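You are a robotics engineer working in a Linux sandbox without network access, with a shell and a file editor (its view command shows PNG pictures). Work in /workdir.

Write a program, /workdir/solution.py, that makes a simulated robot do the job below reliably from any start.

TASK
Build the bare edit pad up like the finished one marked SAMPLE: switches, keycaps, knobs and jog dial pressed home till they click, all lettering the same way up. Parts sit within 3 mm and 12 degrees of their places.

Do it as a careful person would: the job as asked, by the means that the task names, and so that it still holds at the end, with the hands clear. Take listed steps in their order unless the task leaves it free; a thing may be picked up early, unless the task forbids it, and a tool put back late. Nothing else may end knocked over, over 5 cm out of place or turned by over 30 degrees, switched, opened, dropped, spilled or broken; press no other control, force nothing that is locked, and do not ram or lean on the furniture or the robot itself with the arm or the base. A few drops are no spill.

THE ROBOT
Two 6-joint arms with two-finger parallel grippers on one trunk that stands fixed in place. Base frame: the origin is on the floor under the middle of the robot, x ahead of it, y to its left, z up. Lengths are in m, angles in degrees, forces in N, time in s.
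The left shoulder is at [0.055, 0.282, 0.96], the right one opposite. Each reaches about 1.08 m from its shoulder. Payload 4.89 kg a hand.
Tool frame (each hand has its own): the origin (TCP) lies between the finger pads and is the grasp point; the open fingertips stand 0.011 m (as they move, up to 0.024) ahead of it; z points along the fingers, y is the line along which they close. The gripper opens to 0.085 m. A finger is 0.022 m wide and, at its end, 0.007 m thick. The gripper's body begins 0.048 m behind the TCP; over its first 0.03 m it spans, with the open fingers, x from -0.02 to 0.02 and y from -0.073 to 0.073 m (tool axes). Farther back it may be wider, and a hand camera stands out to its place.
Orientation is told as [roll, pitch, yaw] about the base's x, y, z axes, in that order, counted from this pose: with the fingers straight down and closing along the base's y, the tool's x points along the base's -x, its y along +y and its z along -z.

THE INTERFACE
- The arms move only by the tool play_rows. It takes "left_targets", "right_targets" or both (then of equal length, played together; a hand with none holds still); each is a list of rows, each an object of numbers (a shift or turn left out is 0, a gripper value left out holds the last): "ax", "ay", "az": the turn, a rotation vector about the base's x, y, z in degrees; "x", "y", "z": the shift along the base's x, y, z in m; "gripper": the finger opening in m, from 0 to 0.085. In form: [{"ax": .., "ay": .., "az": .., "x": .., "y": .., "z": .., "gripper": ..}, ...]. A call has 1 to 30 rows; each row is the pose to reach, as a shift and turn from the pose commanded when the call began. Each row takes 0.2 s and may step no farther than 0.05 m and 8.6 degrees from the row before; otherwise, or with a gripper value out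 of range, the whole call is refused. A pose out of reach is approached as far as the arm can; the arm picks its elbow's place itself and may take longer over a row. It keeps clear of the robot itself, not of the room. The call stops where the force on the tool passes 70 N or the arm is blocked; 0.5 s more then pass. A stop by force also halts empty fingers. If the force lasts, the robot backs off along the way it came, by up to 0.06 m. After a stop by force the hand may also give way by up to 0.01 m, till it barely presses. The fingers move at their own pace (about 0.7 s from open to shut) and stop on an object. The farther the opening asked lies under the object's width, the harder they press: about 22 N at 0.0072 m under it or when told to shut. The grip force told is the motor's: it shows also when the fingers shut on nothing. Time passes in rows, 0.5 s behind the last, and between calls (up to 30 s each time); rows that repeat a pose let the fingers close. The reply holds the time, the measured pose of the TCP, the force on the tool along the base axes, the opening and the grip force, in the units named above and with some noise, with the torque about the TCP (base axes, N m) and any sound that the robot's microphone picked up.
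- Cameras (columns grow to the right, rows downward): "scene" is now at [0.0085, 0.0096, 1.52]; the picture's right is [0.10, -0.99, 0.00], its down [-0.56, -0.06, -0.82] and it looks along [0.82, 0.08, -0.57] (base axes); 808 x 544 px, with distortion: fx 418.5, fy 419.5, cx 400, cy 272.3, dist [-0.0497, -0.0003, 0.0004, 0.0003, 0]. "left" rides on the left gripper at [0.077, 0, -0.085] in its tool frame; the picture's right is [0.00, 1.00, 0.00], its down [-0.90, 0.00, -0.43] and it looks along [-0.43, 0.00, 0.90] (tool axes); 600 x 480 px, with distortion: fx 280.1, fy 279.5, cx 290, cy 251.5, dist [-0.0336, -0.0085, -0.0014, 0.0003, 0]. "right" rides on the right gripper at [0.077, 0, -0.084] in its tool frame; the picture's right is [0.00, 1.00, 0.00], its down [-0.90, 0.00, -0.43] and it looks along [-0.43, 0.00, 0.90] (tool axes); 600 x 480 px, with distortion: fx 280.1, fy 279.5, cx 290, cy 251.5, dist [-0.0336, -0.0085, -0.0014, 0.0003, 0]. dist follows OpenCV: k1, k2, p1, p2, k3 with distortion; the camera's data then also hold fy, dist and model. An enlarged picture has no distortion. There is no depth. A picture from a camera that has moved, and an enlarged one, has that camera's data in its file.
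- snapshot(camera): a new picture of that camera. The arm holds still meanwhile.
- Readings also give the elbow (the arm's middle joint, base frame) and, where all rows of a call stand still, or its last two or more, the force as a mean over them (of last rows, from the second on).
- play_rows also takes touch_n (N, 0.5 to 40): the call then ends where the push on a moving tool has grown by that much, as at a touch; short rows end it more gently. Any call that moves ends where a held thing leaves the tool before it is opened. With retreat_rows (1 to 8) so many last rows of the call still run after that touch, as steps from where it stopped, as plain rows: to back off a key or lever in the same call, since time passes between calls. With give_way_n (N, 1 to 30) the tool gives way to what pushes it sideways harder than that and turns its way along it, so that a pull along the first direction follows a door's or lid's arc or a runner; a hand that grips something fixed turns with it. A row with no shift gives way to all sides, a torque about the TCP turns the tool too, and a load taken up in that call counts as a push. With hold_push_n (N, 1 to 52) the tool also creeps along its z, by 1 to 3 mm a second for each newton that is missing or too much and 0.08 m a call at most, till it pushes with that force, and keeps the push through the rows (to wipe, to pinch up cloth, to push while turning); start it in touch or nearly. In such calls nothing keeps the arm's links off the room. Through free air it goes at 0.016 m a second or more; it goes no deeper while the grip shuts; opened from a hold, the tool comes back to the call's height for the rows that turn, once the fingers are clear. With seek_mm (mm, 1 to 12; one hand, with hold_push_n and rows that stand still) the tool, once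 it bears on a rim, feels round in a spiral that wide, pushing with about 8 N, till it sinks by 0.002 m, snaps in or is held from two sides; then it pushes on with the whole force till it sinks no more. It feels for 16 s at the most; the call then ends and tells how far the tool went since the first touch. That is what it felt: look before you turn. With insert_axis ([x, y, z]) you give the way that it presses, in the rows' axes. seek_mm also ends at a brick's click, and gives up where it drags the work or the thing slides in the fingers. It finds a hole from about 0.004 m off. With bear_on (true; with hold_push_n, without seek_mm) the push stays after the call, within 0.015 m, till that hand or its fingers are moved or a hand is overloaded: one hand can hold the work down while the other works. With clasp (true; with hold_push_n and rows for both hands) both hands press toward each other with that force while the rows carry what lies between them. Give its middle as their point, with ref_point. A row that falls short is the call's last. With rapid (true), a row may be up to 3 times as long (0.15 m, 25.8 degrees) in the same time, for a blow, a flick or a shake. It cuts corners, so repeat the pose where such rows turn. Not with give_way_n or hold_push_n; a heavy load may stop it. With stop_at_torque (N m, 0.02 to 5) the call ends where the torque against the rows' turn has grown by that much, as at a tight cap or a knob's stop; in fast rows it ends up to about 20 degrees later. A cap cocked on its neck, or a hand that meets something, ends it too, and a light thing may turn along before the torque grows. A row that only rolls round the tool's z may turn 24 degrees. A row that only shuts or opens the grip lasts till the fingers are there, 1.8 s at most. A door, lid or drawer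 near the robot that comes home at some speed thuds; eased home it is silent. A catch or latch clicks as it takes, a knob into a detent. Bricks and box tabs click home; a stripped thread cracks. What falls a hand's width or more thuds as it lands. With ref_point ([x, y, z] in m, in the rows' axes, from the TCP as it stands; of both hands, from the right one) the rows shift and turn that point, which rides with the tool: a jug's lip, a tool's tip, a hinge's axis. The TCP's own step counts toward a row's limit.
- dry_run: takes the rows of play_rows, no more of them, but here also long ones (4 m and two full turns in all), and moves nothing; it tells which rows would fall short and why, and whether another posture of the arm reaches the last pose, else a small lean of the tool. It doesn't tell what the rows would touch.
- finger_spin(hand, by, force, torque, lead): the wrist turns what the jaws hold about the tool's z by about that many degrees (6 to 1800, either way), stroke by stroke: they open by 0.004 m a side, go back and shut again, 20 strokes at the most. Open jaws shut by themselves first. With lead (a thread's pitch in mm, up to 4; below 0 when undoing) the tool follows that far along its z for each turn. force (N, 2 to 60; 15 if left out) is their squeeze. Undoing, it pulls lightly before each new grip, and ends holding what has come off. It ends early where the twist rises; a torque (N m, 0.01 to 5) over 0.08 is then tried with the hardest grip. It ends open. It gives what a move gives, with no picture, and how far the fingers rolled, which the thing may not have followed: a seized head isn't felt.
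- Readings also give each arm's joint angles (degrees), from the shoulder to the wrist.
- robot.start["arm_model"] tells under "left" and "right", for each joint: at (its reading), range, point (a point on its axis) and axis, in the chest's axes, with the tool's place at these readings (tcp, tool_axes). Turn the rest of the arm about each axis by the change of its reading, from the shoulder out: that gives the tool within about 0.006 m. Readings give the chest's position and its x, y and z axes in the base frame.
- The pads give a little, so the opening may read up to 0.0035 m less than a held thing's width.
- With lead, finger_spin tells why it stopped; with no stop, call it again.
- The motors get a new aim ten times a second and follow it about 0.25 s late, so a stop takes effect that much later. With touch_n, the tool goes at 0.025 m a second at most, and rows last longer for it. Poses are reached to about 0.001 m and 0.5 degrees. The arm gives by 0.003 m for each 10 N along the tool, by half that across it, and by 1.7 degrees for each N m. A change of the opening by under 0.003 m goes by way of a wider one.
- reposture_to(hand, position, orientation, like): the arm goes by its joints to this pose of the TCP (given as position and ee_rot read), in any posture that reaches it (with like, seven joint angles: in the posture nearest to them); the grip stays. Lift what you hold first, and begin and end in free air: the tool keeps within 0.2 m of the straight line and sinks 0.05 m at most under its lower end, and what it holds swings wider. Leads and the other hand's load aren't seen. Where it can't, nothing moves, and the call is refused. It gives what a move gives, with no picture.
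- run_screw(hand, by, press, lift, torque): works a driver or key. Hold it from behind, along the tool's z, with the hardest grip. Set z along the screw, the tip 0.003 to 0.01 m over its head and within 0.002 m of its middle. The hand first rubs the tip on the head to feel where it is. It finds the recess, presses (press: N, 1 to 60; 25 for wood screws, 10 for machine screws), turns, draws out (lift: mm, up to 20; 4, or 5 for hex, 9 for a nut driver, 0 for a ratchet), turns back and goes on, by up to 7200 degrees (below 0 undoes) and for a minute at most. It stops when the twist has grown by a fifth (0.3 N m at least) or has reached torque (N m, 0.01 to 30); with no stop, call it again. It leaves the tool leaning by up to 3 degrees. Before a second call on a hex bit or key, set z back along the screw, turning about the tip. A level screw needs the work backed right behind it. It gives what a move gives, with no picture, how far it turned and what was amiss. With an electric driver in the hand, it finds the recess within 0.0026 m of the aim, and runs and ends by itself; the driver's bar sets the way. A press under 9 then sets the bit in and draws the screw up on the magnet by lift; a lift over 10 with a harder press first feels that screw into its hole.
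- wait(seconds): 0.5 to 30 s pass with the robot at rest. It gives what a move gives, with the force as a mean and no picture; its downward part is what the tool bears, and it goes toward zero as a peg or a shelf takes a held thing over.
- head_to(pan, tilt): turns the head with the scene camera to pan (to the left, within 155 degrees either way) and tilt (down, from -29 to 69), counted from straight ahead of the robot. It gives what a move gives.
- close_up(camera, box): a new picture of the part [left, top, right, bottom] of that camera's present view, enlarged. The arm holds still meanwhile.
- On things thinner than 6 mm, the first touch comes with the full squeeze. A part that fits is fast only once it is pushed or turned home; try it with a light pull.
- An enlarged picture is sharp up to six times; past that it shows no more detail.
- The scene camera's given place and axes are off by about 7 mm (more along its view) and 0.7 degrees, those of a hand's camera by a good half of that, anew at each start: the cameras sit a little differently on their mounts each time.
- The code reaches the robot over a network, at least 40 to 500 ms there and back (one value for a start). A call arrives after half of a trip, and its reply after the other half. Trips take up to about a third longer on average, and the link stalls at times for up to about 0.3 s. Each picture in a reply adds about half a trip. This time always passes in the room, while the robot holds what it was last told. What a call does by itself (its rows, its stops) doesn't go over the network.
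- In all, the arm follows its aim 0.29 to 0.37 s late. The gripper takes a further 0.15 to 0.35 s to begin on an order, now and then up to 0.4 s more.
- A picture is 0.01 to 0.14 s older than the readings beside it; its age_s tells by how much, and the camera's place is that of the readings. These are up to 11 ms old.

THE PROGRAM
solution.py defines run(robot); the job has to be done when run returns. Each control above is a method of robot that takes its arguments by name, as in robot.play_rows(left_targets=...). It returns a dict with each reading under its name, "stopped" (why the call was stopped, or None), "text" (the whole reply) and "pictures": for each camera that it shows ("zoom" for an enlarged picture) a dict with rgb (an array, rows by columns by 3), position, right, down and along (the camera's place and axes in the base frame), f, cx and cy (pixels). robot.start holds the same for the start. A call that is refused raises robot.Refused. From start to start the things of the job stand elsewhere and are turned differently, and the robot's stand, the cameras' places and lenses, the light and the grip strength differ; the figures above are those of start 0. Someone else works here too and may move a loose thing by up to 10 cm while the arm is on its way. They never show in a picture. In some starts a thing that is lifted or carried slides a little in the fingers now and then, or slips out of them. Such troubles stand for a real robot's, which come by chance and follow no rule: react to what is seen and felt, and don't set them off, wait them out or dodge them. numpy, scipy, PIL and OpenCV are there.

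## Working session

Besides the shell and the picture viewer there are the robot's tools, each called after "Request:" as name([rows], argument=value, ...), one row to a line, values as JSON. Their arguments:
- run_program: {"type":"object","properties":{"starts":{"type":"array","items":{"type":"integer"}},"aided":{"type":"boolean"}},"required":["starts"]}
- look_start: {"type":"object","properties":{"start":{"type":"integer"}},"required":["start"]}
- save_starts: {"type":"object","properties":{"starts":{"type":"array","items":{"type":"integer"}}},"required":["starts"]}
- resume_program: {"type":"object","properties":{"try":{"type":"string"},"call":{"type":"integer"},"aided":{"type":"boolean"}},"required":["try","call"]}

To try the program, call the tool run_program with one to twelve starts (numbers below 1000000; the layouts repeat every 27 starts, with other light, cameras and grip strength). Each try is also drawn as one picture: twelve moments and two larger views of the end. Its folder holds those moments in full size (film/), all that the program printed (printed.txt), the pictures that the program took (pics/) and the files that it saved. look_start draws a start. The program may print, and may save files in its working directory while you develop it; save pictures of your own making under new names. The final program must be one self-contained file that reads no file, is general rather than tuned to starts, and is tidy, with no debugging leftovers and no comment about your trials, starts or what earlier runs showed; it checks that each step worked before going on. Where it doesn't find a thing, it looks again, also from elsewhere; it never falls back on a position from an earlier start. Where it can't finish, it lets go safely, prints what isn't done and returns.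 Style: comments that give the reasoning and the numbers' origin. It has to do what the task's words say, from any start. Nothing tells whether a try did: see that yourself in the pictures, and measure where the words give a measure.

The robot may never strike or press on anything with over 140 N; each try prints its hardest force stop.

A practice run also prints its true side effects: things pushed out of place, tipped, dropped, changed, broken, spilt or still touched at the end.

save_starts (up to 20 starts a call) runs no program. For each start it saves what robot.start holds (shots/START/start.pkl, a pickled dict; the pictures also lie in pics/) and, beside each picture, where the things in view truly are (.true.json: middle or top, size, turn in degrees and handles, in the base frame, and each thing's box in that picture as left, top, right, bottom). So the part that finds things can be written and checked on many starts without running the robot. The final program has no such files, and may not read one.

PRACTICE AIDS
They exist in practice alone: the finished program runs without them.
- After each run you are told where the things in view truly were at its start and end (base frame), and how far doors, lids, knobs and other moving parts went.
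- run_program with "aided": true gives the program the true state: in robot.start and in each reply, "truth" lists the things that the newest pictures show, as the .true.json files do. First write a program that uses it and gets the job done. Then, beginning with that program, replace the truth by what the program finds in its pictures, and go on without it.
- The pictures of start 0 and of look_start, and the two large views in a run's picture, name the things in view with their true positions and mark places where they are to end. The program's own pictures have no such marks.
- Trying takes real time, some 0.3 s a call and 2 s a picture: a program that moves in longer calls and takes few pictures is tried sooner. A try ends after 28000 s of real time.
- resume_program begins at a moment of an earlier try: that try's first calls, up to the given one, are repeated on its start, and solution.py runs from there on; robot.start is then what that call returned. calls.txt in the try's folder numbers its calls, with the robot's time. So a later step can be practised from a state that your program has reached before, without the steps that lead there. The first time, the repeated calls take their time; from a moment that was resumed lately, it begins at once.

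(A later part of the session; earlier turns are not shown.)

```bash
cd /workdir && ls -la . src dev && wc -l src/*.py && cat dev/build.sh
```

```text
.:
total 128
drwxr-xr-x  8 agent agent  4096 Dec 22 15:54 .
drwxr-xr-x 22 root  root   4096 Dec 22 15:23 ..
drwxr-xr-x  2 agent agent  4096 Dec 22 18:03 dev
drwxr-xr-x  2 agent agent  4096 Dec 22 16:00 pics
drwxr-xr-x 34 agent agent  4096 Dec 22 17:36 runs
drwxr-xr-x 29 agent agent  4096 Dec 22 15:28 shots
-rw-r--r--  1 agent agent 97792 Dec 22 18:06 solution.py
drwxr-xr-x  2 agent agent  4096 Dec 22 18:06 src
drwxr-xr-x  3 agent agent  4096 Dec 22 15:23 start0

dev:
total 176
drwxr-xr-x 2 agent agent  4096 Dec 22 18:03 .
drwxr-xr-x 8 agent agent  4096 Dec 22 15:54 ..
-rw-r--r-- 1 agent agent  4055 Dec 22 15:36 ba.py
-rw-r--r-- 1 agent agent  2291 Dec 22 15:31 base.py
-rwxr-xr-x 1 agent agent   120 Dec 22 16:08 build.sh
-rw-r--r-- 1 agent agent  6419 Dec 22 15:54 cal.pkl
-rw-r--r-- 1 agent agent   300 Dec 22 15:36 cal0.pkl
-rw-r--r-- 1 agent agent  5746 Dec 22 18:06 debug.py
-rw-r--r-- 1 agent agent  1604 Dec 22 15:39 exp.py
-rw-r--r-- 1 agent agent  3184 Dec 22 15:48 kin.py
-rw-r--r-- 1 agent agent  3909 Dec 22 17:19 load.py
-rw-r--r-- 1 agent agent   892 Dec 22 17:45 mkset.py
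-rw-r--r-- 1 agent agent  9897 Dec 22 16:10 mock.py
-rw-r--r-- 1 agent agent   553 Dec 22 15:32 mont.py
-rw-r--r-- 1 agent agent   936 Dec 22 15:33 reach.py
-rw-r--r-- 1 agent agent 29821 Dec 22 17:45 set.pkl
-rw-r--r-- 1 agent agent   399 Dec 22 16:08 sub.py
-rw-r--r-- 1 agent agent   483 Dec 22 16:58 t.py
-rw-r--r-- 1 agent agent  1583 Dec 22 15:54 tcal.py
-rw-r--r-- 1 agent agent  1894 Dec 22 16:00 tcls.py
-rw-r--r-- 1 agent agent  1422 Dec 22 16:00 tcls2.py
-rw-r--r-- 1 agent agent  1987 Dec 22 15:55 tcol.py
-rw-r--r-- 1 agent agent  1272 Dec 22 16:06 tdesk.py
-rw-r--r-- 1 agent agent  2328 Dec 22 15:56 tdim.py
-rw-r--r-- 1 agent agent  1408 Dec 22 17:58 tid.py
-rw-r--r-- 1 agent agent  2306 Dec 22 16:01 tpad.py
-rw-r--r-- 1 agent agent  2170 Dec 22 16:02 tpad2.py
-rw-r--r-- 1 agent agent   732 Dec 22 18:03 trank.py
-rw-r--r-- 1 agent agent  2267 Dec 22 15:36 tri.py
-rw-r--r-- 1 agent agent   717 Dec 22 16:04 tsam.py
-rw-r--r-- 1 agent agent   957 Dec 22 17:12 xa.py
-rw-r--r-- 1 agent agent  5358 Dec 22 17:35 xb.py

src:
total 132
drwxr-xr-x 2 agent agent  4096 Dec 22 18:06 .
drwxr-xr-x 8 agent agent  4096 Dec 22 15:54 ..
-rw-r--r-- 1 agent agent  2221 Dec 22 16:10 a_geometry.py
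-rw-r--r-- 1 agent agent  4962 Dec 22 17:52 b_shapes.py
-rw-r--r-- 1 agent agent  4154 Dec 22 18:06 bb_kit.py
-rw-r--r-- 1 agent agent  5967 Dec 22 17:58 c_view.py
-rw-r--r-- 1 agent agent  6382 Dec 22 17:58 d_fit.py
-rw-r--r-- 1 agent agent  5038 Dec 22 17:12 e_pad.py
-rw-r--r-- 1 agent agent  4687 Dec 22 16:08 f_sample.py
-rw-r--r-- 1 agent agent  6155 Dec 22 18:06 g_parts.py
-rw-r--r-- 1 agent agent  6639 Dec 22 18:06 h_desk.py
-rw-r--r-- 1 agent agent  9283 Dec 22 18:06 i_arm.py
-rw-r--r-- 1 agent agent  9564 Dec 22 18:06 j_plan.py
-rw-r--r-- 1 agent agent 13971 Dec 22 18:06 k_job.py
-rw-r--r-- 1 agent agent 13023 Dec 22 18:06 l_build.py
   90 src/a_geometry.py
  104 src/b_shapes.py
   88 src/bb_kit.py
  121 src/c_view.py
  124 src/d_fit.py
  104 src/e_pad.py
  100 src/f_sample.py
  119 src/g_parts.py
  121 src/h_desk.py
  206 src/i_arm.py
  183 src/j_plan.py
  279 src/k_job.py
  284 src/l_build.py
 1923 total
#!/bin/sh
cd /workdir; cat $(LC_ALL=C ls src/*.py) "$@" > solution.py; python -c "import solution" && wc -l solution.py
```

```bash
cd /workdir && cat src/l_build.py
```

```text
# ----------------------------------------------------------------------------
# Building up the pad
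# ----------------------------------------------------------------------------

class Builder:
    FEEL = 5         # N; a touch that ends a move toward the desk or the pad
    PRESS = 12       # N; the parts click at 5 to 8, and round ones slide in the fingers from 15
    HOME = 1.3 * MM  # a part that hasn't clicked rests 2.3 mm or more over its home

    def __init__(self, bench):
        self.bench = bench
        self.kind = self.hold = None  # what the working hand holds, and how

    @property
    def arm(self):
        return self.bench.arm

    @property
    def held(self):
        return self.arm.tool @ inverse(self.hold)

    @property
    def load(self):
        return apply(inverse(self.hold), self.kind.shape.corners) if self.kind else NO_LOAD

    def build(self):
        seats = self.bench.seats
        for again in range(3):
            for seat in seats:
                if not seat.done and (seat.under is None or seat.under.done):
                    self.fill(seat, [apply(self.bench.pad, seat.place)] if again else [])
            with suppress(Mishap):
                self.review()
            if all(seat.done for seat in seats):
                break

    def review(self):
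        """Looks at every part on top once more: a finger may have dislodged it since."""
        bench = self.bench
        covered = [seat.under for seat in bench.seats if seat.done]
        bench.look_at(bench.pad[:3, 3])
        bench.seek_pad()
        for seat in bench.seats:
            if seat.done and seat not in covered:
                bench.look_at(apply(bench.pad, seat.foot))
                seat.done = self.is_home(seat, clicked=True)

    def fill(self, seat, hints):
        """Gets a part into its seat. `hints` are places to look for it first."""
        bench, kind = self.bench, seat.kind
        for _ in range(10):
            pose = None if seat.done else bench.find(kind, hints)
            if pose is None:
                return
            hints = [apply(pose, kind.shape.middle)]
            try:
                # Out of a seat comes nothing but a keycap that sits the wrong way round.
                there = bench.seat_at(kind, pose)
                if there:
                    there.done = self.is_home(there, clicked=False)
                    if there.done or kind.lettering is None:
                        continue
                grasp = self.choose_grasp(seat, pose)
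                self.pick(kind, pose, grasp)
                if grasp.spots is None:
                    hints = [apply(bench.pad, seat.place)]  # a stray part may block the seat
                    seat.done = self.insert(seat)
                else:
                    hints = [self.set_down(grasp.spots, grasp.outlook)]
            except Mishap as mishap:
                print("%s: %s; trying again" % (kind.name, mishap))
                hints += self.let_go()

    def choose_grasp(self, seat, pose):
        bench, kind = self.bench, seat.kind
        relief = bench.relief([(kind.shape, pose)])
        seating = seating_grasps(bench.arms, relief, bench.pad, seat)
        cost, grasp = cheapest_grasp(seating if tilt_of(pose) < UPRIGHT else [], relief, kind, pose)
        spots = bench.desk.free_spots(kind, bench.pad[:3, 3] - 0.1 * X)
        if seating and len(spots) and cost > seating[0][0] + DETOUR:
            shifting = shifting_grasps(bench.arms, relief, kind, pose, spots, seating)
            other_cost, other = cheapest_grasp(shifting, relief, kind, pose)
            grasp = other if other_cost < cost else grasp
        if grasp is None:
            raise Mishap("it is out of reach")
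        return grasp

    def pick(self, kind, pose, grasp):
        bench, arm, shape = self.bench, grasp.arm, kind.shape
        bench.use(arm)
        bench.travel(shifted(pose @ grasp.hold, UP * HOVER), kind.width + OPENING)
        view = arm.camera.close_up(apply(pose, shape.middle), 0.04 + kind.width)
        if view.shows(edge_pixels(view, shape, pose)[1]).mean() > 0.5:
            pose = refine([view], shape, pose, reach=1.5 * MM)
            if agreement(view, shape, pose) < 0.45:
                raise Mishap("it is no longer where it was")
        goal = pose @ grasp.hold
        above = shifted(goal, UP * np.ptp(apply(pose, shape.corners)[:, 2]))
        arm.move(above)
        arm.settle(above)
        arm.move(goal, touch_n=self.FEEL)
        if norm((arm.tool - goal)[:3, 3]) > 3 * MM:
            raise Mishap("the fingers met something")
        arm.settle(goal)
        arm.set_gap(0)
        # The fingers centre the part between them; across them it stays where it was.
        miss = (inverse(goal) @ arm.tool)[:3, 3]
        self.kind, self.hold = kind, grasp.hold @ pose_of(miss * [1, 0, 1])
        if not self.grips():
            self.release()
            raise Mishap("the fingers didn't close on its sides")
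        arm.rise(HOVER)
        if not self.grips():
            raise Mishap("it slipped as it was lifted")

    def grips(self):
        # The pads give by up to 3.5 mm.
        return -3.5 * MM < self.arm.gap - self.kind.width < 2 * MM

    def check_hold(self, view):
        """Takes a small shift of the part in the fingers into account. One picture
        can't tell a shift across the fingers from one along them, so after a larger
        one the part has to be gripped anew."""
        if not self.grips():
            raise Mishap("it has slipped")
        shape = self.kind.shape
        starts = self.held, search([view], shape, [self.held], 9 * MM, 0.7 * MM)[0][1]
        score, pose = best_of((agreement(view, shape, pose), pose) for pose in
                              (refine([view], shape, start, turns=()) for start in starts))
        if score > agreement(view, shape, self.held) + 0.15:
            if norm((pose - self.held)[:3, 3]) > 2 * MM:
                raise Mishap("it has slid in the fingers")
            self.hold = inverse(pose) @ self.arm.tool

    def placing_pose(self, targets, outlook=0):
        """The tool's pose that puts the held part into the best of its possible poses."""
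        cost, target = best_target(self.arm, self.bench.relief(), self.kind, self.hold,
                                   targets, outlook, self.arm.aim)
        return cost, target @ self.hold

    def hover(self, cost, goal):
        if not np.isfinite(cost):
            raise Mishap("its place is out of reach")
        self.bench.travel(shifted(goal, UP * HOVER), load=self.load)

    def hover_over_pad(self, plan):
        """Brings the hand over the pose that `plan` gives, and plans again if the pad
        has moved meanwhile. Gives that pose in the pad's frame."""
        bench = self.bench
        for _ in range(3):
            cost, goal = plan()
            on_pad = inverse(bench.pad) @ goal
            self.hover(cost, goal)
            bench.seek_pad(self.load)
            if np.allclose(bench.pad @ on_pad, goal, atol=[0.05, 0.05, 0.05, 3 * MM]):
                return on_pad
        raise Mishap("the pad doesn't stay in its place")

    def come_close(self, goal, kind):
        """Lowers the hand till the part would be just clear of its socket or shaft."""
        ready = shifted(goal, UP * (kind.stroke + 3 * MM))
        if self.arm.move(ready, touch_n=self.FEEL)["stopped"]:
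            raise Mishap("it met something over its place")
        self.arm.settle(ready)

    def insert(self, seat):
        """Presses the held part into its seat; tells whether it is home."""
        bench, arm, kind = self.bench, self.arm, seat.kind
        on_pad = self.hover_over_pad(lambda: self.placing_pose(seat_poses(bench.pad, seat)))
        self.come_close(bench.pad @ on_pad, kind)
        part_on_pad = on_pad @ inverse(self.hold)
        # Part and pad in one picture: what error the camera still has cancels out.
        view = arm.camera.close_up(apply(bench.pad, seat.foot) + 25 * MM * arm.tool[:3, 0], 0.13)
        self.check_hold(view)
        view.hide(apply(arm.tool, self.load))
        if not bench.follow_pad(view, reach=3 * MM):
            raise Mishap("the pad has moved")
        goal = bench.pad @ part_on_pad @ self.hold
        self.come_close(goal, kind)
        clicked = self.press(goal)
        deep = (arm.tool - goal)[2, 3] < self.HOME
        if not (clicked or deep or self.is_stuck()):
            raise Mishap("it doesn't go in")
        self.release()
        return self.is_home(seat, clicked=clicked and deep)

    def press(self, goal):
        """Feels the held part into its seat and presses it; tells whether it clicked."""
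        arm = self.arm
        reply = arm.play([arm.aim] * 10, hold_push_n=self.PRESS, seek_mm=4, insert_axis=[0, 0, -1])
        arm.aim = arm.tool
        return "snap" in reply["text"]

    def is_stuck(self):
        """A light pull, too short to lift the pad by more than a hair."""
        arm, start = self.arm, self.arm.aim
        reply = arm.play([shifted(start, UP * 3 * MM)] * 4)
        stuck = reply[arm.side + "_force"][2] < -2.5
        if stuck:
            arm.move(start)
        return stuck

    def is_home(self, seat, clicked):
        """A part that clicked and shows in its place is home. The microphone can miss a
        click, and a picture can be unclear: then the fingertips decide."""
        kind, home = seat.kind, self.bench.pad @ pose_of(seat.foot)
        view = self.arm.camera.close_up(apply(home, kind.shape.middle), 0.04 + kind.width)
        _, start = search([view], kind.shape, [home], 3 * MM, 0.7 * MM)[0]
        quality, _, pose = best_of(judged([view], kind, refine([view], kind.shape, each))
                                   for each in (home, start))
        if quality > FAIR_FIT:
            if kind.lettering is not None and angle_between(pose[:3, 0], home[:3, 0]) > 45:
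                return False
            if clicked and norm((pose - home)[:3, 3]) < 2.5 * MM:
                return True
        return self.push_home(seat)

    def push_home(self, seat):
        """Presses on the part with the shut fingertips; tells whether its top is then
        as high as it should be."""
        bench, arm, kind = self.bench, self.arm, seat.kind
        top = seat.foot + 2 * kind.shape.middle
        arm.set_gap(0)
        on_pad = self.hover_over_pad(
            lambda: pressing_pose(arm, bench.relief(), apply(bench.pad, top)))
        goal = bench.pad @ on_pad
        self.come_close(goal, kind)
        # The rows go on past home, because the arm gives by up to 0.7 mm for each newton.
        heights = np.arange(kind.stroke + 1 * MM, -0.7 * MM * self.PRESS, -2 * MM)
        arm.play([shifted(goal, UP * height) for height in heights], touch_n=self.PRESS)
        height = (arm.tool - goal)[2, 3]
        arm.rise(HOVER)
        return abs(height) < self.HOME

    def set_down(self, spots, outlook):
        """Gives the place where the part now lies."""
        cost, goal = self.placing_pose(spots, outlook)
        self.hover(cost, goal)
        self.arm.move(shifted(goal, -UP * MM), touch_n=self.FEEL)
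        return self.release()

    def release(self):
        """Opens the fingers just enough and lifts them off; gives the part's place."""
        place = apply(self.held, self.kind.shape.middle)
        self.arm.set_gap(min(max(self.kind.width, self.arm.gap) + OPENING, 0.085))
        self.kind = self.hold = None
        self.arm.rise(HOVER)
        return place

    def let_go(self):
        """After a mishap: gets the hand clear, and puts what it still holds on the desk.
        Gives the places where that part is likely to be."""
        arm, kind = self.arm, self.kind
        if arm:
            arm.rise(HOVER)
        if not kind:
            return []
        for _ in range(2):
            spots = self.bench.desk.free_spots(kind, self.held[:3, 3], 30)
            if arm.gap > 4 * MM and len(spots):
                axes = self.held[:3, :3]
                poses = np.array([shifted(kind.shape.resting(turn(UP * yaw) @ axes), spot)
                                  for spot in spots for yaw in range(0, 360, 30)])
                with suppress(Mishap):
                    return [self.set_down(poses, 2 * norm((poses - self.held)[:, :3, 3]))]
        if arm.gap > 4 * MM:  # no free spot can be reached: down onto what lies beneath
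            arm.move(shifted(arm.aim, UP * (self.bench.desk.height - self.held[2, 3])),
                     touch_n=self.FEEL)
        return [self.release()]


def run(robot):
    bench = Bench(robot)
    builder = Builder(bench)
    try:
        bench.get_bearings()
        builder.build()
    except (Mishap, robot.Refused) as trouble:
        print("Stopped:", trouble)
    with suppress(Mishap):
        builder.let_go()
        bench.use(None)
    missing = [seat.kind.name for seat in bench.seats if not seat.done]
    print("Not done: " + ", ".join(missing) if missing else "The pad is built up.")
```

```bash
cd /workdir && cat src/k_job.py src/i_arm.py
```

```text
# ----------------------------------------------------------------------------
# Knowing where things are
# ----------------------------------------------------------------------------

NO_LOAD = np.zeros((0, 3))


class Bench:
    """The arms, and what is known of the desk, the pad and the sample."""
    LOOK = 0.19  # from the camera to what it examines: the fingers then clear the pad

    def __init__(self, robot):
        self.robot = robot
        self.head = Camera(robot, "scene")
        self.arms = [Arm(robot, side) for side in ("left", "right")]
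        for arm in self.arms:
            arm.camera = HandCamera(robot, arm)
        self.arm = None  # the one that is out over the desk
        self.pad = self.sample = self.desk = None
        self.seats = seats_for([])
        self.calibrated = False

    def get_bearings(self):
        for arm in self.arms:
            arm.move(arm.parking)
        head_sighting = self.find_pad_and_sample()
        self.survey()
        seen_from_head = self.socket_middle()
        nearer, farther = sorted(self.arms, key=lambda arm: norm(seen_from_head - arm.base))
        self.calibrate(nearer, height_known=False)
        if norm((self.socket_middle() - seen_from_head)[:2]) < 35 * MM:  # or it was moved meanwhile
            self.head.mount_error = solve_mount([head_sighting], self.pad, [0.01] * 4)[0]
        # The farther arm can't vary its lean enough to tell the height by itself.
        self.calibrate(farther, height_known=True)
        self.calibrated = True
        self.survey()

    def socket_middle(self):
        return apply(self.pad, SOCKETS.mean(0))

    def head_close_ups(self):
        """Close-ups of the room that the arms reach, from the middle outward."""
        below_shoulders = self.arms[0].base[2] - 0.17
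        for pan in (0, 35, -35):
            self.robot.head_to(pan=pan, tilt=41)
            self.head.snapshot()
            for x, y in itertools.product((0.85, 0.6, 1.1), (0.12, -0.12, 0.36, -0.36)):
                yield self.head.close_up(turn(UP * pan) @ [x, y, below_shoulders], 0.44)

    def find_pad_and_sample(self):
        """Gives the head's view of the sockets, to calibrate it later."""
        for view in self.head_close_ups():
            found = find_sockets(view)
            if found:
                view = self.head.close_up(apply(found[0], SOCKETS.mean(0)), 0.34)
                found = find_sockets(view)
            if found:
                _, (self.pad, sockets) = best_of(
                    (search([view], BARE, [reading[0]], 2 * MM, 2 * MM)[0][0], reading)
                    for reading in (found, half_turned(*found)))
                self.head.wood = wood_shade(view, self.pad)
                self.read_sample()
                return view, sockets
        raise Mishap("the bare pad is nowhere to be seen")

    def read_sample(self):
        for view in self.head_close_ups():
            for rough in sample_poses(view)[:1]:
                sample = fit_sample(self.head.close_up(apply(rough, SOCKETS.mean(0)), 0.34))
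                if sample is None:
                    continue
                view = self.head.close_up(sample[:3, 3], 0.25)
                self.sample = refine([view], FINISHED, sample, (X, Y, UP), (X, Y, UP))
                keycaps = read_keycaps(view, self.sample)
                if len({kind.name for kind in keycaps}) == len(keycaps):
                    self.seats = seats_for(keycaps)
                    return
        raise Mishap("the sample can't be read")

    def calibrate(self, arm, height_known):
        """Finds how the hand's camera sits on its mount, which is off by more than
        the parts allow, from views of the sockets with the hand turned four ways."""
        for attempt in range(4):
            sightings = []
            for distance, wish in ((0.3, (0, 0)), (0.2, (-100, 0)), (0.2, (0, 30)),
                                   (0.2, (100, 0))):
                self.look_at(self.socket_middle(), distance + 0.02 * attempt, arm, wish=wish)
                for width in (0.15, 0.36):
                    view = arm.camera.close_up(self.socket_middle(), width)
                    found = find_sockets(view)
                    if found:
                        _, (self.pad, sockets) = best_of(
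                            (reading[0][:3, 0] @ self.pad[:3, 0], reading)
                            for reading in (found, half_turned(*found)))
                        if height_known:
                            self.pad[2, 3] = self.desk.height + PAD_HEIGHT
                        self.desk.set_height(self.pad)
                        sightings.append((view, sockets))
                        break
            if len(sightings) >= (4 if attempt < 2 else 3):
                spread = [100, 100, 0.01 if height_known else 100, 100]
                mount_error, pad, miss = solve_mount(sightings, self.pad, spread)
                # A larger miss means that the pad was moved between the views.
                if miss < 0.5 * MM:
                    arm.camera.mount_error, self.pad = mount_error, pad
                    arm.camera.wood = wood_shade(arm.camera.snapshot(), pad)
                    self.desk.set_height(pad)
                    return
        raise Mishap("the %s camera can't be calibrated" % arm.side)

    def survey(self):
        """Maps the desk anew from the head."""
        self.use(None)
        self.robot.head_to(pan=float(heading(self.pad[:3, 3])), tilt=41)
        self.head.snapshot()
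        if self.calibrated:
            self.follow_pad(self.head.close_up(self.pad[:3, 3], 0.5), yaws=range(-40, 41, 4))
        self.desk = Desk(self.pad)
        for y in (-0.45, -0.15, 0.15, 0.45):
            self.desk.add(self.head.close_up(self.pad[:3, 3] + [-0.02, y, 0], 0.55), self.pad)
        self.desk.find_edge()

    def relief(self, left_out=()):
        return Relief(self.desk, [(pad_shape(self.seats), self.pad), (SAMPLE_ROOM, self.sample)],
                      left_out)

    def use(self, arm):
        """Only one arm works at a time; the other one waits beside the trunk."""
        if self.arm not in (arm, None):
            self.travel(self.arm.parking)
        self.arm = arm

    def travel(self, goal, gap=None, load=NO_LOAD):
        """Takes the working arm to a pose, as high as the hand and its `load` (points
        in the tool's frame) must go to pass 15 mm over all that is on the way."""
        arm = self.arm
        way = [arm.aim] + arm.way_between(arm.aim, goal)
        halfway = [(a + b) / 2 for a, b in zip(way, way[1:])]
        points, relief = np.vstack([*hand_points(arm.gap), load]), self.relief()
        lifts = [(relief.depths(apply(pose, points), widened=True).max() + 15 * MM, pose)
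                 for pose in way[1:-1] + halfway]
        height = max([pose[2, 3] + lift for lift, pose in lifts if lift > 0], default=0)
        corners = [arm.aim]
        for pose in [arm.drawn_in(shifted(p, UP * max(height - p[2, 3], 0))) for p in way] + [goal]:
            if not np.allclose(pose, corners[-1], atol=1e-5):
                corners.append(pose)
        rows = [row for a, b in zip(corners, corners[1:]) for row in arm.way_between(a, b)]
        reply = arm.play(rows or [goal], gap)
        if reply["stopped"] or not np.allclose(arm.aim, goal, atol=1e-4):
            raise Mishap("the arm didn't arrive: %s" % reply["stopped"])

    def look_at(self, point, distance=LOOK, arm=None, **wishes):
        """Brings a hand's camera over a point; the working arm's, if it can go there."""
        relief, options = self.relief(), []
        for each in [arm] if arm else self.arms:
            cost, pose = viewpoint(each, relief, point, distance, **wishes)
            options.append((-cost - (each is not self.arm), each, pose))
        merit, arm, pose = best_of(options)
        if not np.isfinite(merit):
            raise Mishap("no hand can look there")
        self.use(arm)
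        self.travel(pose, gap=0.06)
        return arm.camera

    def follow_pad(self, view, reach=0.13, yaws=(0,)):
        """Fits the pad anew, since presses nudge it and someone may have moved it.
        Tells whether the picture shows it within `reach`."""
        shape = pad_shape(self.seats)
        _, rough = best_of(search([view], shape, [spun(self.pad, y) for y in yaws], reach, 3 * MM))
        starts = [self.pad]
        if norm(apply(rough, SHAFTS) - apply(self.pad, SHAFTS)).max() > 1 * MM:
            near = [spun(rough, yaw) for yaw in np.arange(-4, 4.1, 0.8)]
            starts.append(best_of(search([view], shape, near, 6 * MM, 1 * MM))[1])
        poses = [refine([view], shape, start, reach=1.5 * MM) for start in starts]
        score, pose = best_of((agreement(view, shape, pose), pose) for pose in poses)
        if score > 0.6:
            self.pad = pose
        return score > 0.6

    def seek_pad(self, load=NO_LOAD):
        """Looks for the pad from where the hand is, then from higher up and elsewhere."""
        eyes = []
        for distance in (None, 0.3, 0.3, 0.36):
            if distance:
                _, pose = viewpoint(self.arm, self.relief(), self.pad[:3, 3], distance, eyes)
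                self.travel(pose, load=load)
            view = self.arm.camera.snapshot()
            view.hide(apply(self.arm.tool, load))
            if self.follow_pad(view) or self.follow_pad(view, yaws=range(0, 360, 4)):
                self.desk.add(view, self.pad)
                return
            eyes.append(view.eye)
        raise Mishap("the pad is out of sight")

    def seat_at(self, kind, pose):
        """The seat into which a part at this pose has sunk, or None."""
        place = (inverse(self.pad) @ pose)[:3, 3]
        for seat in self.seats:
            if (seat.kind is kind and tilt_of(pose) < UPRIGHT
                    and norm((place - seat.foot)[:2]) < 3 * MM
                    and place[2] < kind.home + 0.7 * kind.stroke):
                return seat
        return None

    def candidates(self, kind, passed, hints):
        """The likely places of a loose part, best first, without those `passed`."""
        seats = apply(self.pad, [seat.place for seat in self.seats])
        twins = [p for p, seat in zip(seats, self.seats) if seat.done and seat.kind is kind]
        places = []
        for score, place in self.desk.likely_places(kind, self.pad):
            ground = place - UP * Desk.PART_MIDDLE
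            if (top_of(SAMPLE_ROOM.planes[0], self.sample, ground) > 60 * MM
                    or any(norm((place - other)[:2]) < 14 * MM for other in twins + passed)):
                continue
            if norm((seats - place)[:, :2]).min() < 10 * MM:
                score *= 0.4  # more likely a piece of the pad
            distance = norm(place - hints[-1]) if hints else 0.15 * norm(place - self.pad[:3, 3])
            places.append((score * np.exp(-distance / 0.4), place))
        return [place for _, place in sorted(places, key=lambda pair: -pair[0])]

    def examine(self, kind, place):
        """Looks at a place from two sides; gives (quality, pose) of a loose part of
        this kind there."""
        views, heights = [], self.desk.height + kind.shape.middle[2] + np.arange(0, 46, 3) * MM
        on_pad = top_of(CASE.planes[0], self.pad, place * [1, 1, 0]) > 0
        place = np.r_[place[:2], heights[0] + on_pad * PAD_HEIGHT]
        for _ in range(2):
            camera = self.look_at(place, other_eyes=[view.eye for view in views],
                                  arm=self.arm if views else None)
            self.desk.add(camera.snapshot(), self.pad)
            views.append(camera.close_up(place, 0.07 + 1.6 * kind.width))
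            score, place = locate(views, kind, place, heights if views[1:] else [place[2]])
            if score < 0.2:
                return 0, None
        quality, seen, pose = identify(views, kind, {seat.kind for seat in self.seats}, place,
                                       self.desk.height, self.desk.height + on_pad * PAD_HEIGHT)
        if seen is not kind or quality < FAIR_FIT:
            return 0, None
        if pose[2, 3] > self.desk.height + PAD_HEIGHT / 2 and tilt_of(pose) < UPRIGHT:
            # So high up, it may be a fitted part on a pad that has been moved.
            self.seek_pad()
            seat = self.seat_at(kind, pose)
            if seat and seat.done:
                return 0, None
        if kind.grip_step < 90 and tilt_of(pose) > UPRIGHT:
            pose = spun(pose, heading(pose[2, :2]))  # a round part: so that its y is level
        return quality, pose

    def sweep(self):
        """Adds views from above to the map: the head can't see behind things."""
        for y, x in itertools.product((0.4, 0.2, 0, -0.2, -0.4), (-0.08, 0.1)):
            with suppress(Mishap):
                camera = self.look_at(self.pad[:3, 3] + [x, y, 0], 0.25)
                self.desk.add(camera.snapshot(), self.pad)

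    def find(self, kind, hints):
        """The pose of a loose part, or None. It looks at the hinted places, then at the
        likely ones, and takes a doubtful fit only if none of them holds a sure one.
        Failing that it maps the desk anew, from the head and then also from the hands."""
        for thoroughness in range(3):
            if thoroughness:
                self.survey()
            if thoroughness == 2:
                self.sweep()
            passed, fits = [], [(0, None)]
            for count in range(6 + 4 * thoroughness):
                places = hints[count:] or self.candidates(kind, passed, hints)
                if not places or fits[-1][0] > SURE_FIT:
                    break
                if count >= len(hints):
                    passed.append(places[0])
                with suppress(Mishap):
                    fits.append(self.examine(kind, places[0]))
            _, pose = best_of(fits)
            if pose is not None:
                return pose
        return None


# ----------------------------------------------------------------------------
# The robot's cameras and arms
# ----------------------------------------------------------------------------

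class Mishap(Exception):
    """A step didn't work out; the caller looks again and tries anew."""


class Camera:
    def __init__(self, robot, name):
        self.robot, self.name = robot, name
        self.mount_error = np.eye(4)
        self.wood = None
        self.frame = View(robot.start["pictures"][name])  # a whole picture, to aim close-ups

    def view_of(self, picture):
        return View(picture, self.mount_error, self.wood)

    def get_ready(self):
        self.frame.pose = self.frame.given @ self.mount_error

    def snapshot(self):
        self.get_ready()
        self.frame = self.view_of(self.robot.snapshot(camera=self.name)["pictures"][self.name])
        return self.frame

    def close_up(self, point, width):
        """An enlarged picture that is about `width` wide at the point."""
        self.get_ready()
        size = self.frame.size
        half = size * np.clip(width * self.frame.scale_at(point) / size[0], 1 / 6, 0.95) / 2
        middle = np.clip(self.frame.project(point), half, size - half)
        box = np.r_[middle - half, middle + half].round(1).tolist()
        return self.view_of(self.robot.close_up(camera=self.name, box=box)["pictures"]["zoom"])


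class HandCamera(Camera):
    def __init__(self, robot, arm):
        super().__init__(robot, arm.side)
        self.arm = arm
        self.mount = inverse(arm.tool) @ self.frame.given

    def view_of(self, picture):
        # A picture's own position carries an offset in the base frame that no mount
        # error can stand for, so the place is taken from the tool's reading.
        axes = np.column_stack([picture[k] for k in ("right", "down", "along")])
        place = self.arm.tool[:3, 3] - axes @ inverse(self.mount)[:3, 3]
        return View({**picture, "position": place}, self.mount_error, self.wood,
                    [apply(self.arm.tool, corners) for corners in hand_screens(self.arm.gap)])

    def get_ready(self):
        self.arm.come_to_rest()
        self.frame.pose = self.arm.tool @ self.mount @ self.mount_error


FINGER_HALF_WIDTH = 11 * MM


def fingertip(gap):
    """How far the fingertips stand ahead of the TCP; they swing forward as they shut."""
    return np.interp(gap / MM, [16, 30, 45, 60, 85], [24, 23.4, 21.7, 19.1, 11]) * MM


def both_sides(points, gap):
    """Points given in mm from the middle of one finger's inner tip edge, for both
    fingers and in the tool's frame."""
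    points = points * MM + [0, gap / 2, fingertip(gap)]
    return [points, points * [1, -1, 1]]


def hand_screens(gap):
    """The corners of the fingers, knuckles and palm, which hide things from the camera."""
    return (both_sides(lattice([-12, 12], [0, 15], [0.5, -45]), gap)
            + both_sides(np.vstack([lattice([-21, 21], [0, 36], [-40]),
                                    lattice([-21, 21], [0, 66], [-95])]), gap)
            + [lattice([-38, 38], [-45, 45], [-85, -62]) * MM])


def hand_points(gap):
    """Points on the fingers, and farther apart on knuckles, camera, body and wrist."""
    across = np.linspace(-11, 11, 5)
    fingers = np.vstack([lattice(across, [0, 7], [0]), lattice(across, [0, 13], [-7, -20, -35])])
    rims = [np.column_stack([radius * np.cos(np.arange(10) * np.pi / 5),
                             radius * np.sin(np.arange(10) * np.pi / 5), np.full(10, z)]) * MM
            for radius, z in ((38, -76), (38, -120), (45, -170), (60, -240))]
    rest = [*both_sides(lattice([-18, 0, 18], [14, 32], [-45, -65]), gap), *rims,
            lattice([-18, 18], [-66, -48, 48, 66], [-68]) * MM,
            lattice([55, 75, 92], [-15, 15], [-72, -100]) * MM]
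    return np.vstack(both_sides(fingers, gap)), np.vstack(rest)


class Arm:
    # From the arm model: the wrist's bend lies 0.242 m behind the TCP, 0.1 m from
    # the forearm's end and 0.134 m beside the arm's plane. Upper arm and forearm
    # stretch to 0.817 m and the wrist rolls by 175 degrees; both keep a reserve.
    HAND, LINK, BESIDE, STRETCH, ROLL = 0.242, 0.1, 0.134, 0.808, 168
    ROW_SHIFT, ROW_TURN, ROWS = 0.045, 8.0, 30

    def __init__(self, robot, side):
        self.robot, self.side = robot, side
        self.base = np.add(robot.start["chest position"],
                           robot.start["arm_model"][side]["point"][0])
        self.outward = np.sign(self.base[1])
        # Beside the trunk it is out of the head camera's view and the other arm's way.
        self.parking = pose_of(self.base + [0.36, 0.14 * self.outward, 0.06], DOWNWARD)
        self.note(robot.start)
        self.aim = self.tool
        self.at_rest = True

    def note(self, reply):
        rotation = Rotation.from_euler("xyz", reply[self.side + "_ee_rot"], degrees=True)
        self.tool = pose_of(reply[self.side + "_position"], rotation.as_matrix() @ DOWNWARD)
        self.gap = reply[self.side + "_finger_gap"]
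        return reply

    def come_to_rest(self):
        if not self.at_rest:
            self.note(self.robot.wait(seconds=0.5))
            self.at_rest = True

    def posture(self, poses):
        """How far the arm is stretched, and the wrist's roll, at poses of the tool."""
        ahead, across = poses[..., :3, 2], poses[..., :3, 0]
        wrist = poses[..., :3, 3] - self.HAND * ahead - self.base
        beside = -self.outward * self.BESIDE
        pan = (np.arctan2(wrist[..., 1], wrist[..., 0])
               - np.arcsin(np.clip(beside / norm(wrist[..., :2]), -1, 1)))[..., None]
        sideways = np.cos(pan) * Y - np.sin(pan) * X
        link = unit(np.cross(ahead, sideways))
        roll = np.arctan2((np.cross(link, across) * ahead).sum(-1), -(link * across).sum(-1))
        return norm(wrist - self.LINK * link - beside * sideways), np.degrees(roll)

    def rolling(self, poses, start):
        return abs(self.posture(poses)[1] - self.posture(start)[1])

    def effort(self, poses):
        """A cost for each pose: endless out of reach, and rising near the limits."""
        stretch, roll = self.posture(poses)
        cost = ramp(stretch, self.STRETCH - 0.02, self.STRETCH) + ramp(abs(roll), 150, self.ROLL)
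        return np.where((stretch < self.STRETCH) & (abs(roll) < self.ROLL), 0.5 * cost, np.inf)

    def way_between(self, start, goal):
        """Poses one row apart. The hand goes round the way that its wrist allows."""
        ends = []
        for pose in (start, goal):
            ahead = pose[:3, 2]
            lean = unit(np.cross(-UP, ahead)) * angle_between(-UP, ahead)
            yaw = heading(-turn(-lean) @ pose[:3, 0])
            roll = self.posture(pose)[1]
            ends.append(np.r_[pose[:3, 3], lean, roll + wrap(yaw - roll)])
        span = ends[1] - ends[0]
        turning = norm(span[3:6]) + abs(span[6])
        rows = int(max(norm(span[:3]) / self.ROW_SHIFT, turning / self.ROW_TURN)) + 1
        return [pose_of(e[:3], turn(e[3:6]) @ turn(UP * e[6]) @ DOWNWARD)
                for e in np.linspace(*ends, rows + 1)[1:]]

    def drawn_in(self, pose):
        """The pose, moved toward the shoulder as far as it takes to reach it."""
        inward = unit((self.base - pose[:3, 3]) * [1, 1, 0])
        for _ in range(40):
            if self.posture(pose)[0] <= self.STRETCH:
                break
            pose = shifted(pose, 5 * MM * inward)
        return pose

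    def play(self, poses, gap=None, **options):
        """Plays poses as rows; gives the last reply. It ends where a call is stopped."""
        for first in range(0, len(poses), self.ROWS):
            batch = poses[first:first + self.ROWS]
            rows = [dict(zip(("x", "y", "z", "ax", "ay", "az"),
                             np.r_[pose[:3, 3] - self.aim[:3, 3],
                                   turn_of(pose[:3, :3] @ self.aim[:3, :3].T)].tolist()),
                         **({} if gap is None else {"gripper": float(gap)}))
                    for pose in batch]
            try:
                reply = self.note(self.robot.play_rows(**{self.side + "_targets": rows}, **options))
            except self.robot.Refused as refusal:
                raise Mishap("the move was refused: %s" % refusal) from None
            self.at_rest = False
            if reply["stopped"] or norm(self.tool[:3, 3] - batch[-1][:3, 3]) > 15 * MM:
                self.aim = self.tool
                break
            self.aim = batch[-1]
        return reply

    def move(self, goal, gap=None, **options):
        return self.play(self.way_between(self.aim, goal), gap, **options)

    def rise(self, height):
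        return self.move(self.drawn_in(shifted(self.aim, UP * height)))

    def settle(self, goal):
        """Friction leaves the arm a few mm short of its aim; this makes up for it.
        Each move also scatters by some 0.4 mm, which is not worth chasing."""
        for _ in range(3):
            error = (goal - self.tool)[:3, 3]
            if norm(error * [1, 1, 0.7]) < 0.65 * MM:
                break
            self.aim = shifted(goal, -0.7 * error)
            self.move(goal)
        self.aim = goal

    def set_gap(self, gap):
        return self.play([self.aim] * 2, gap)
```

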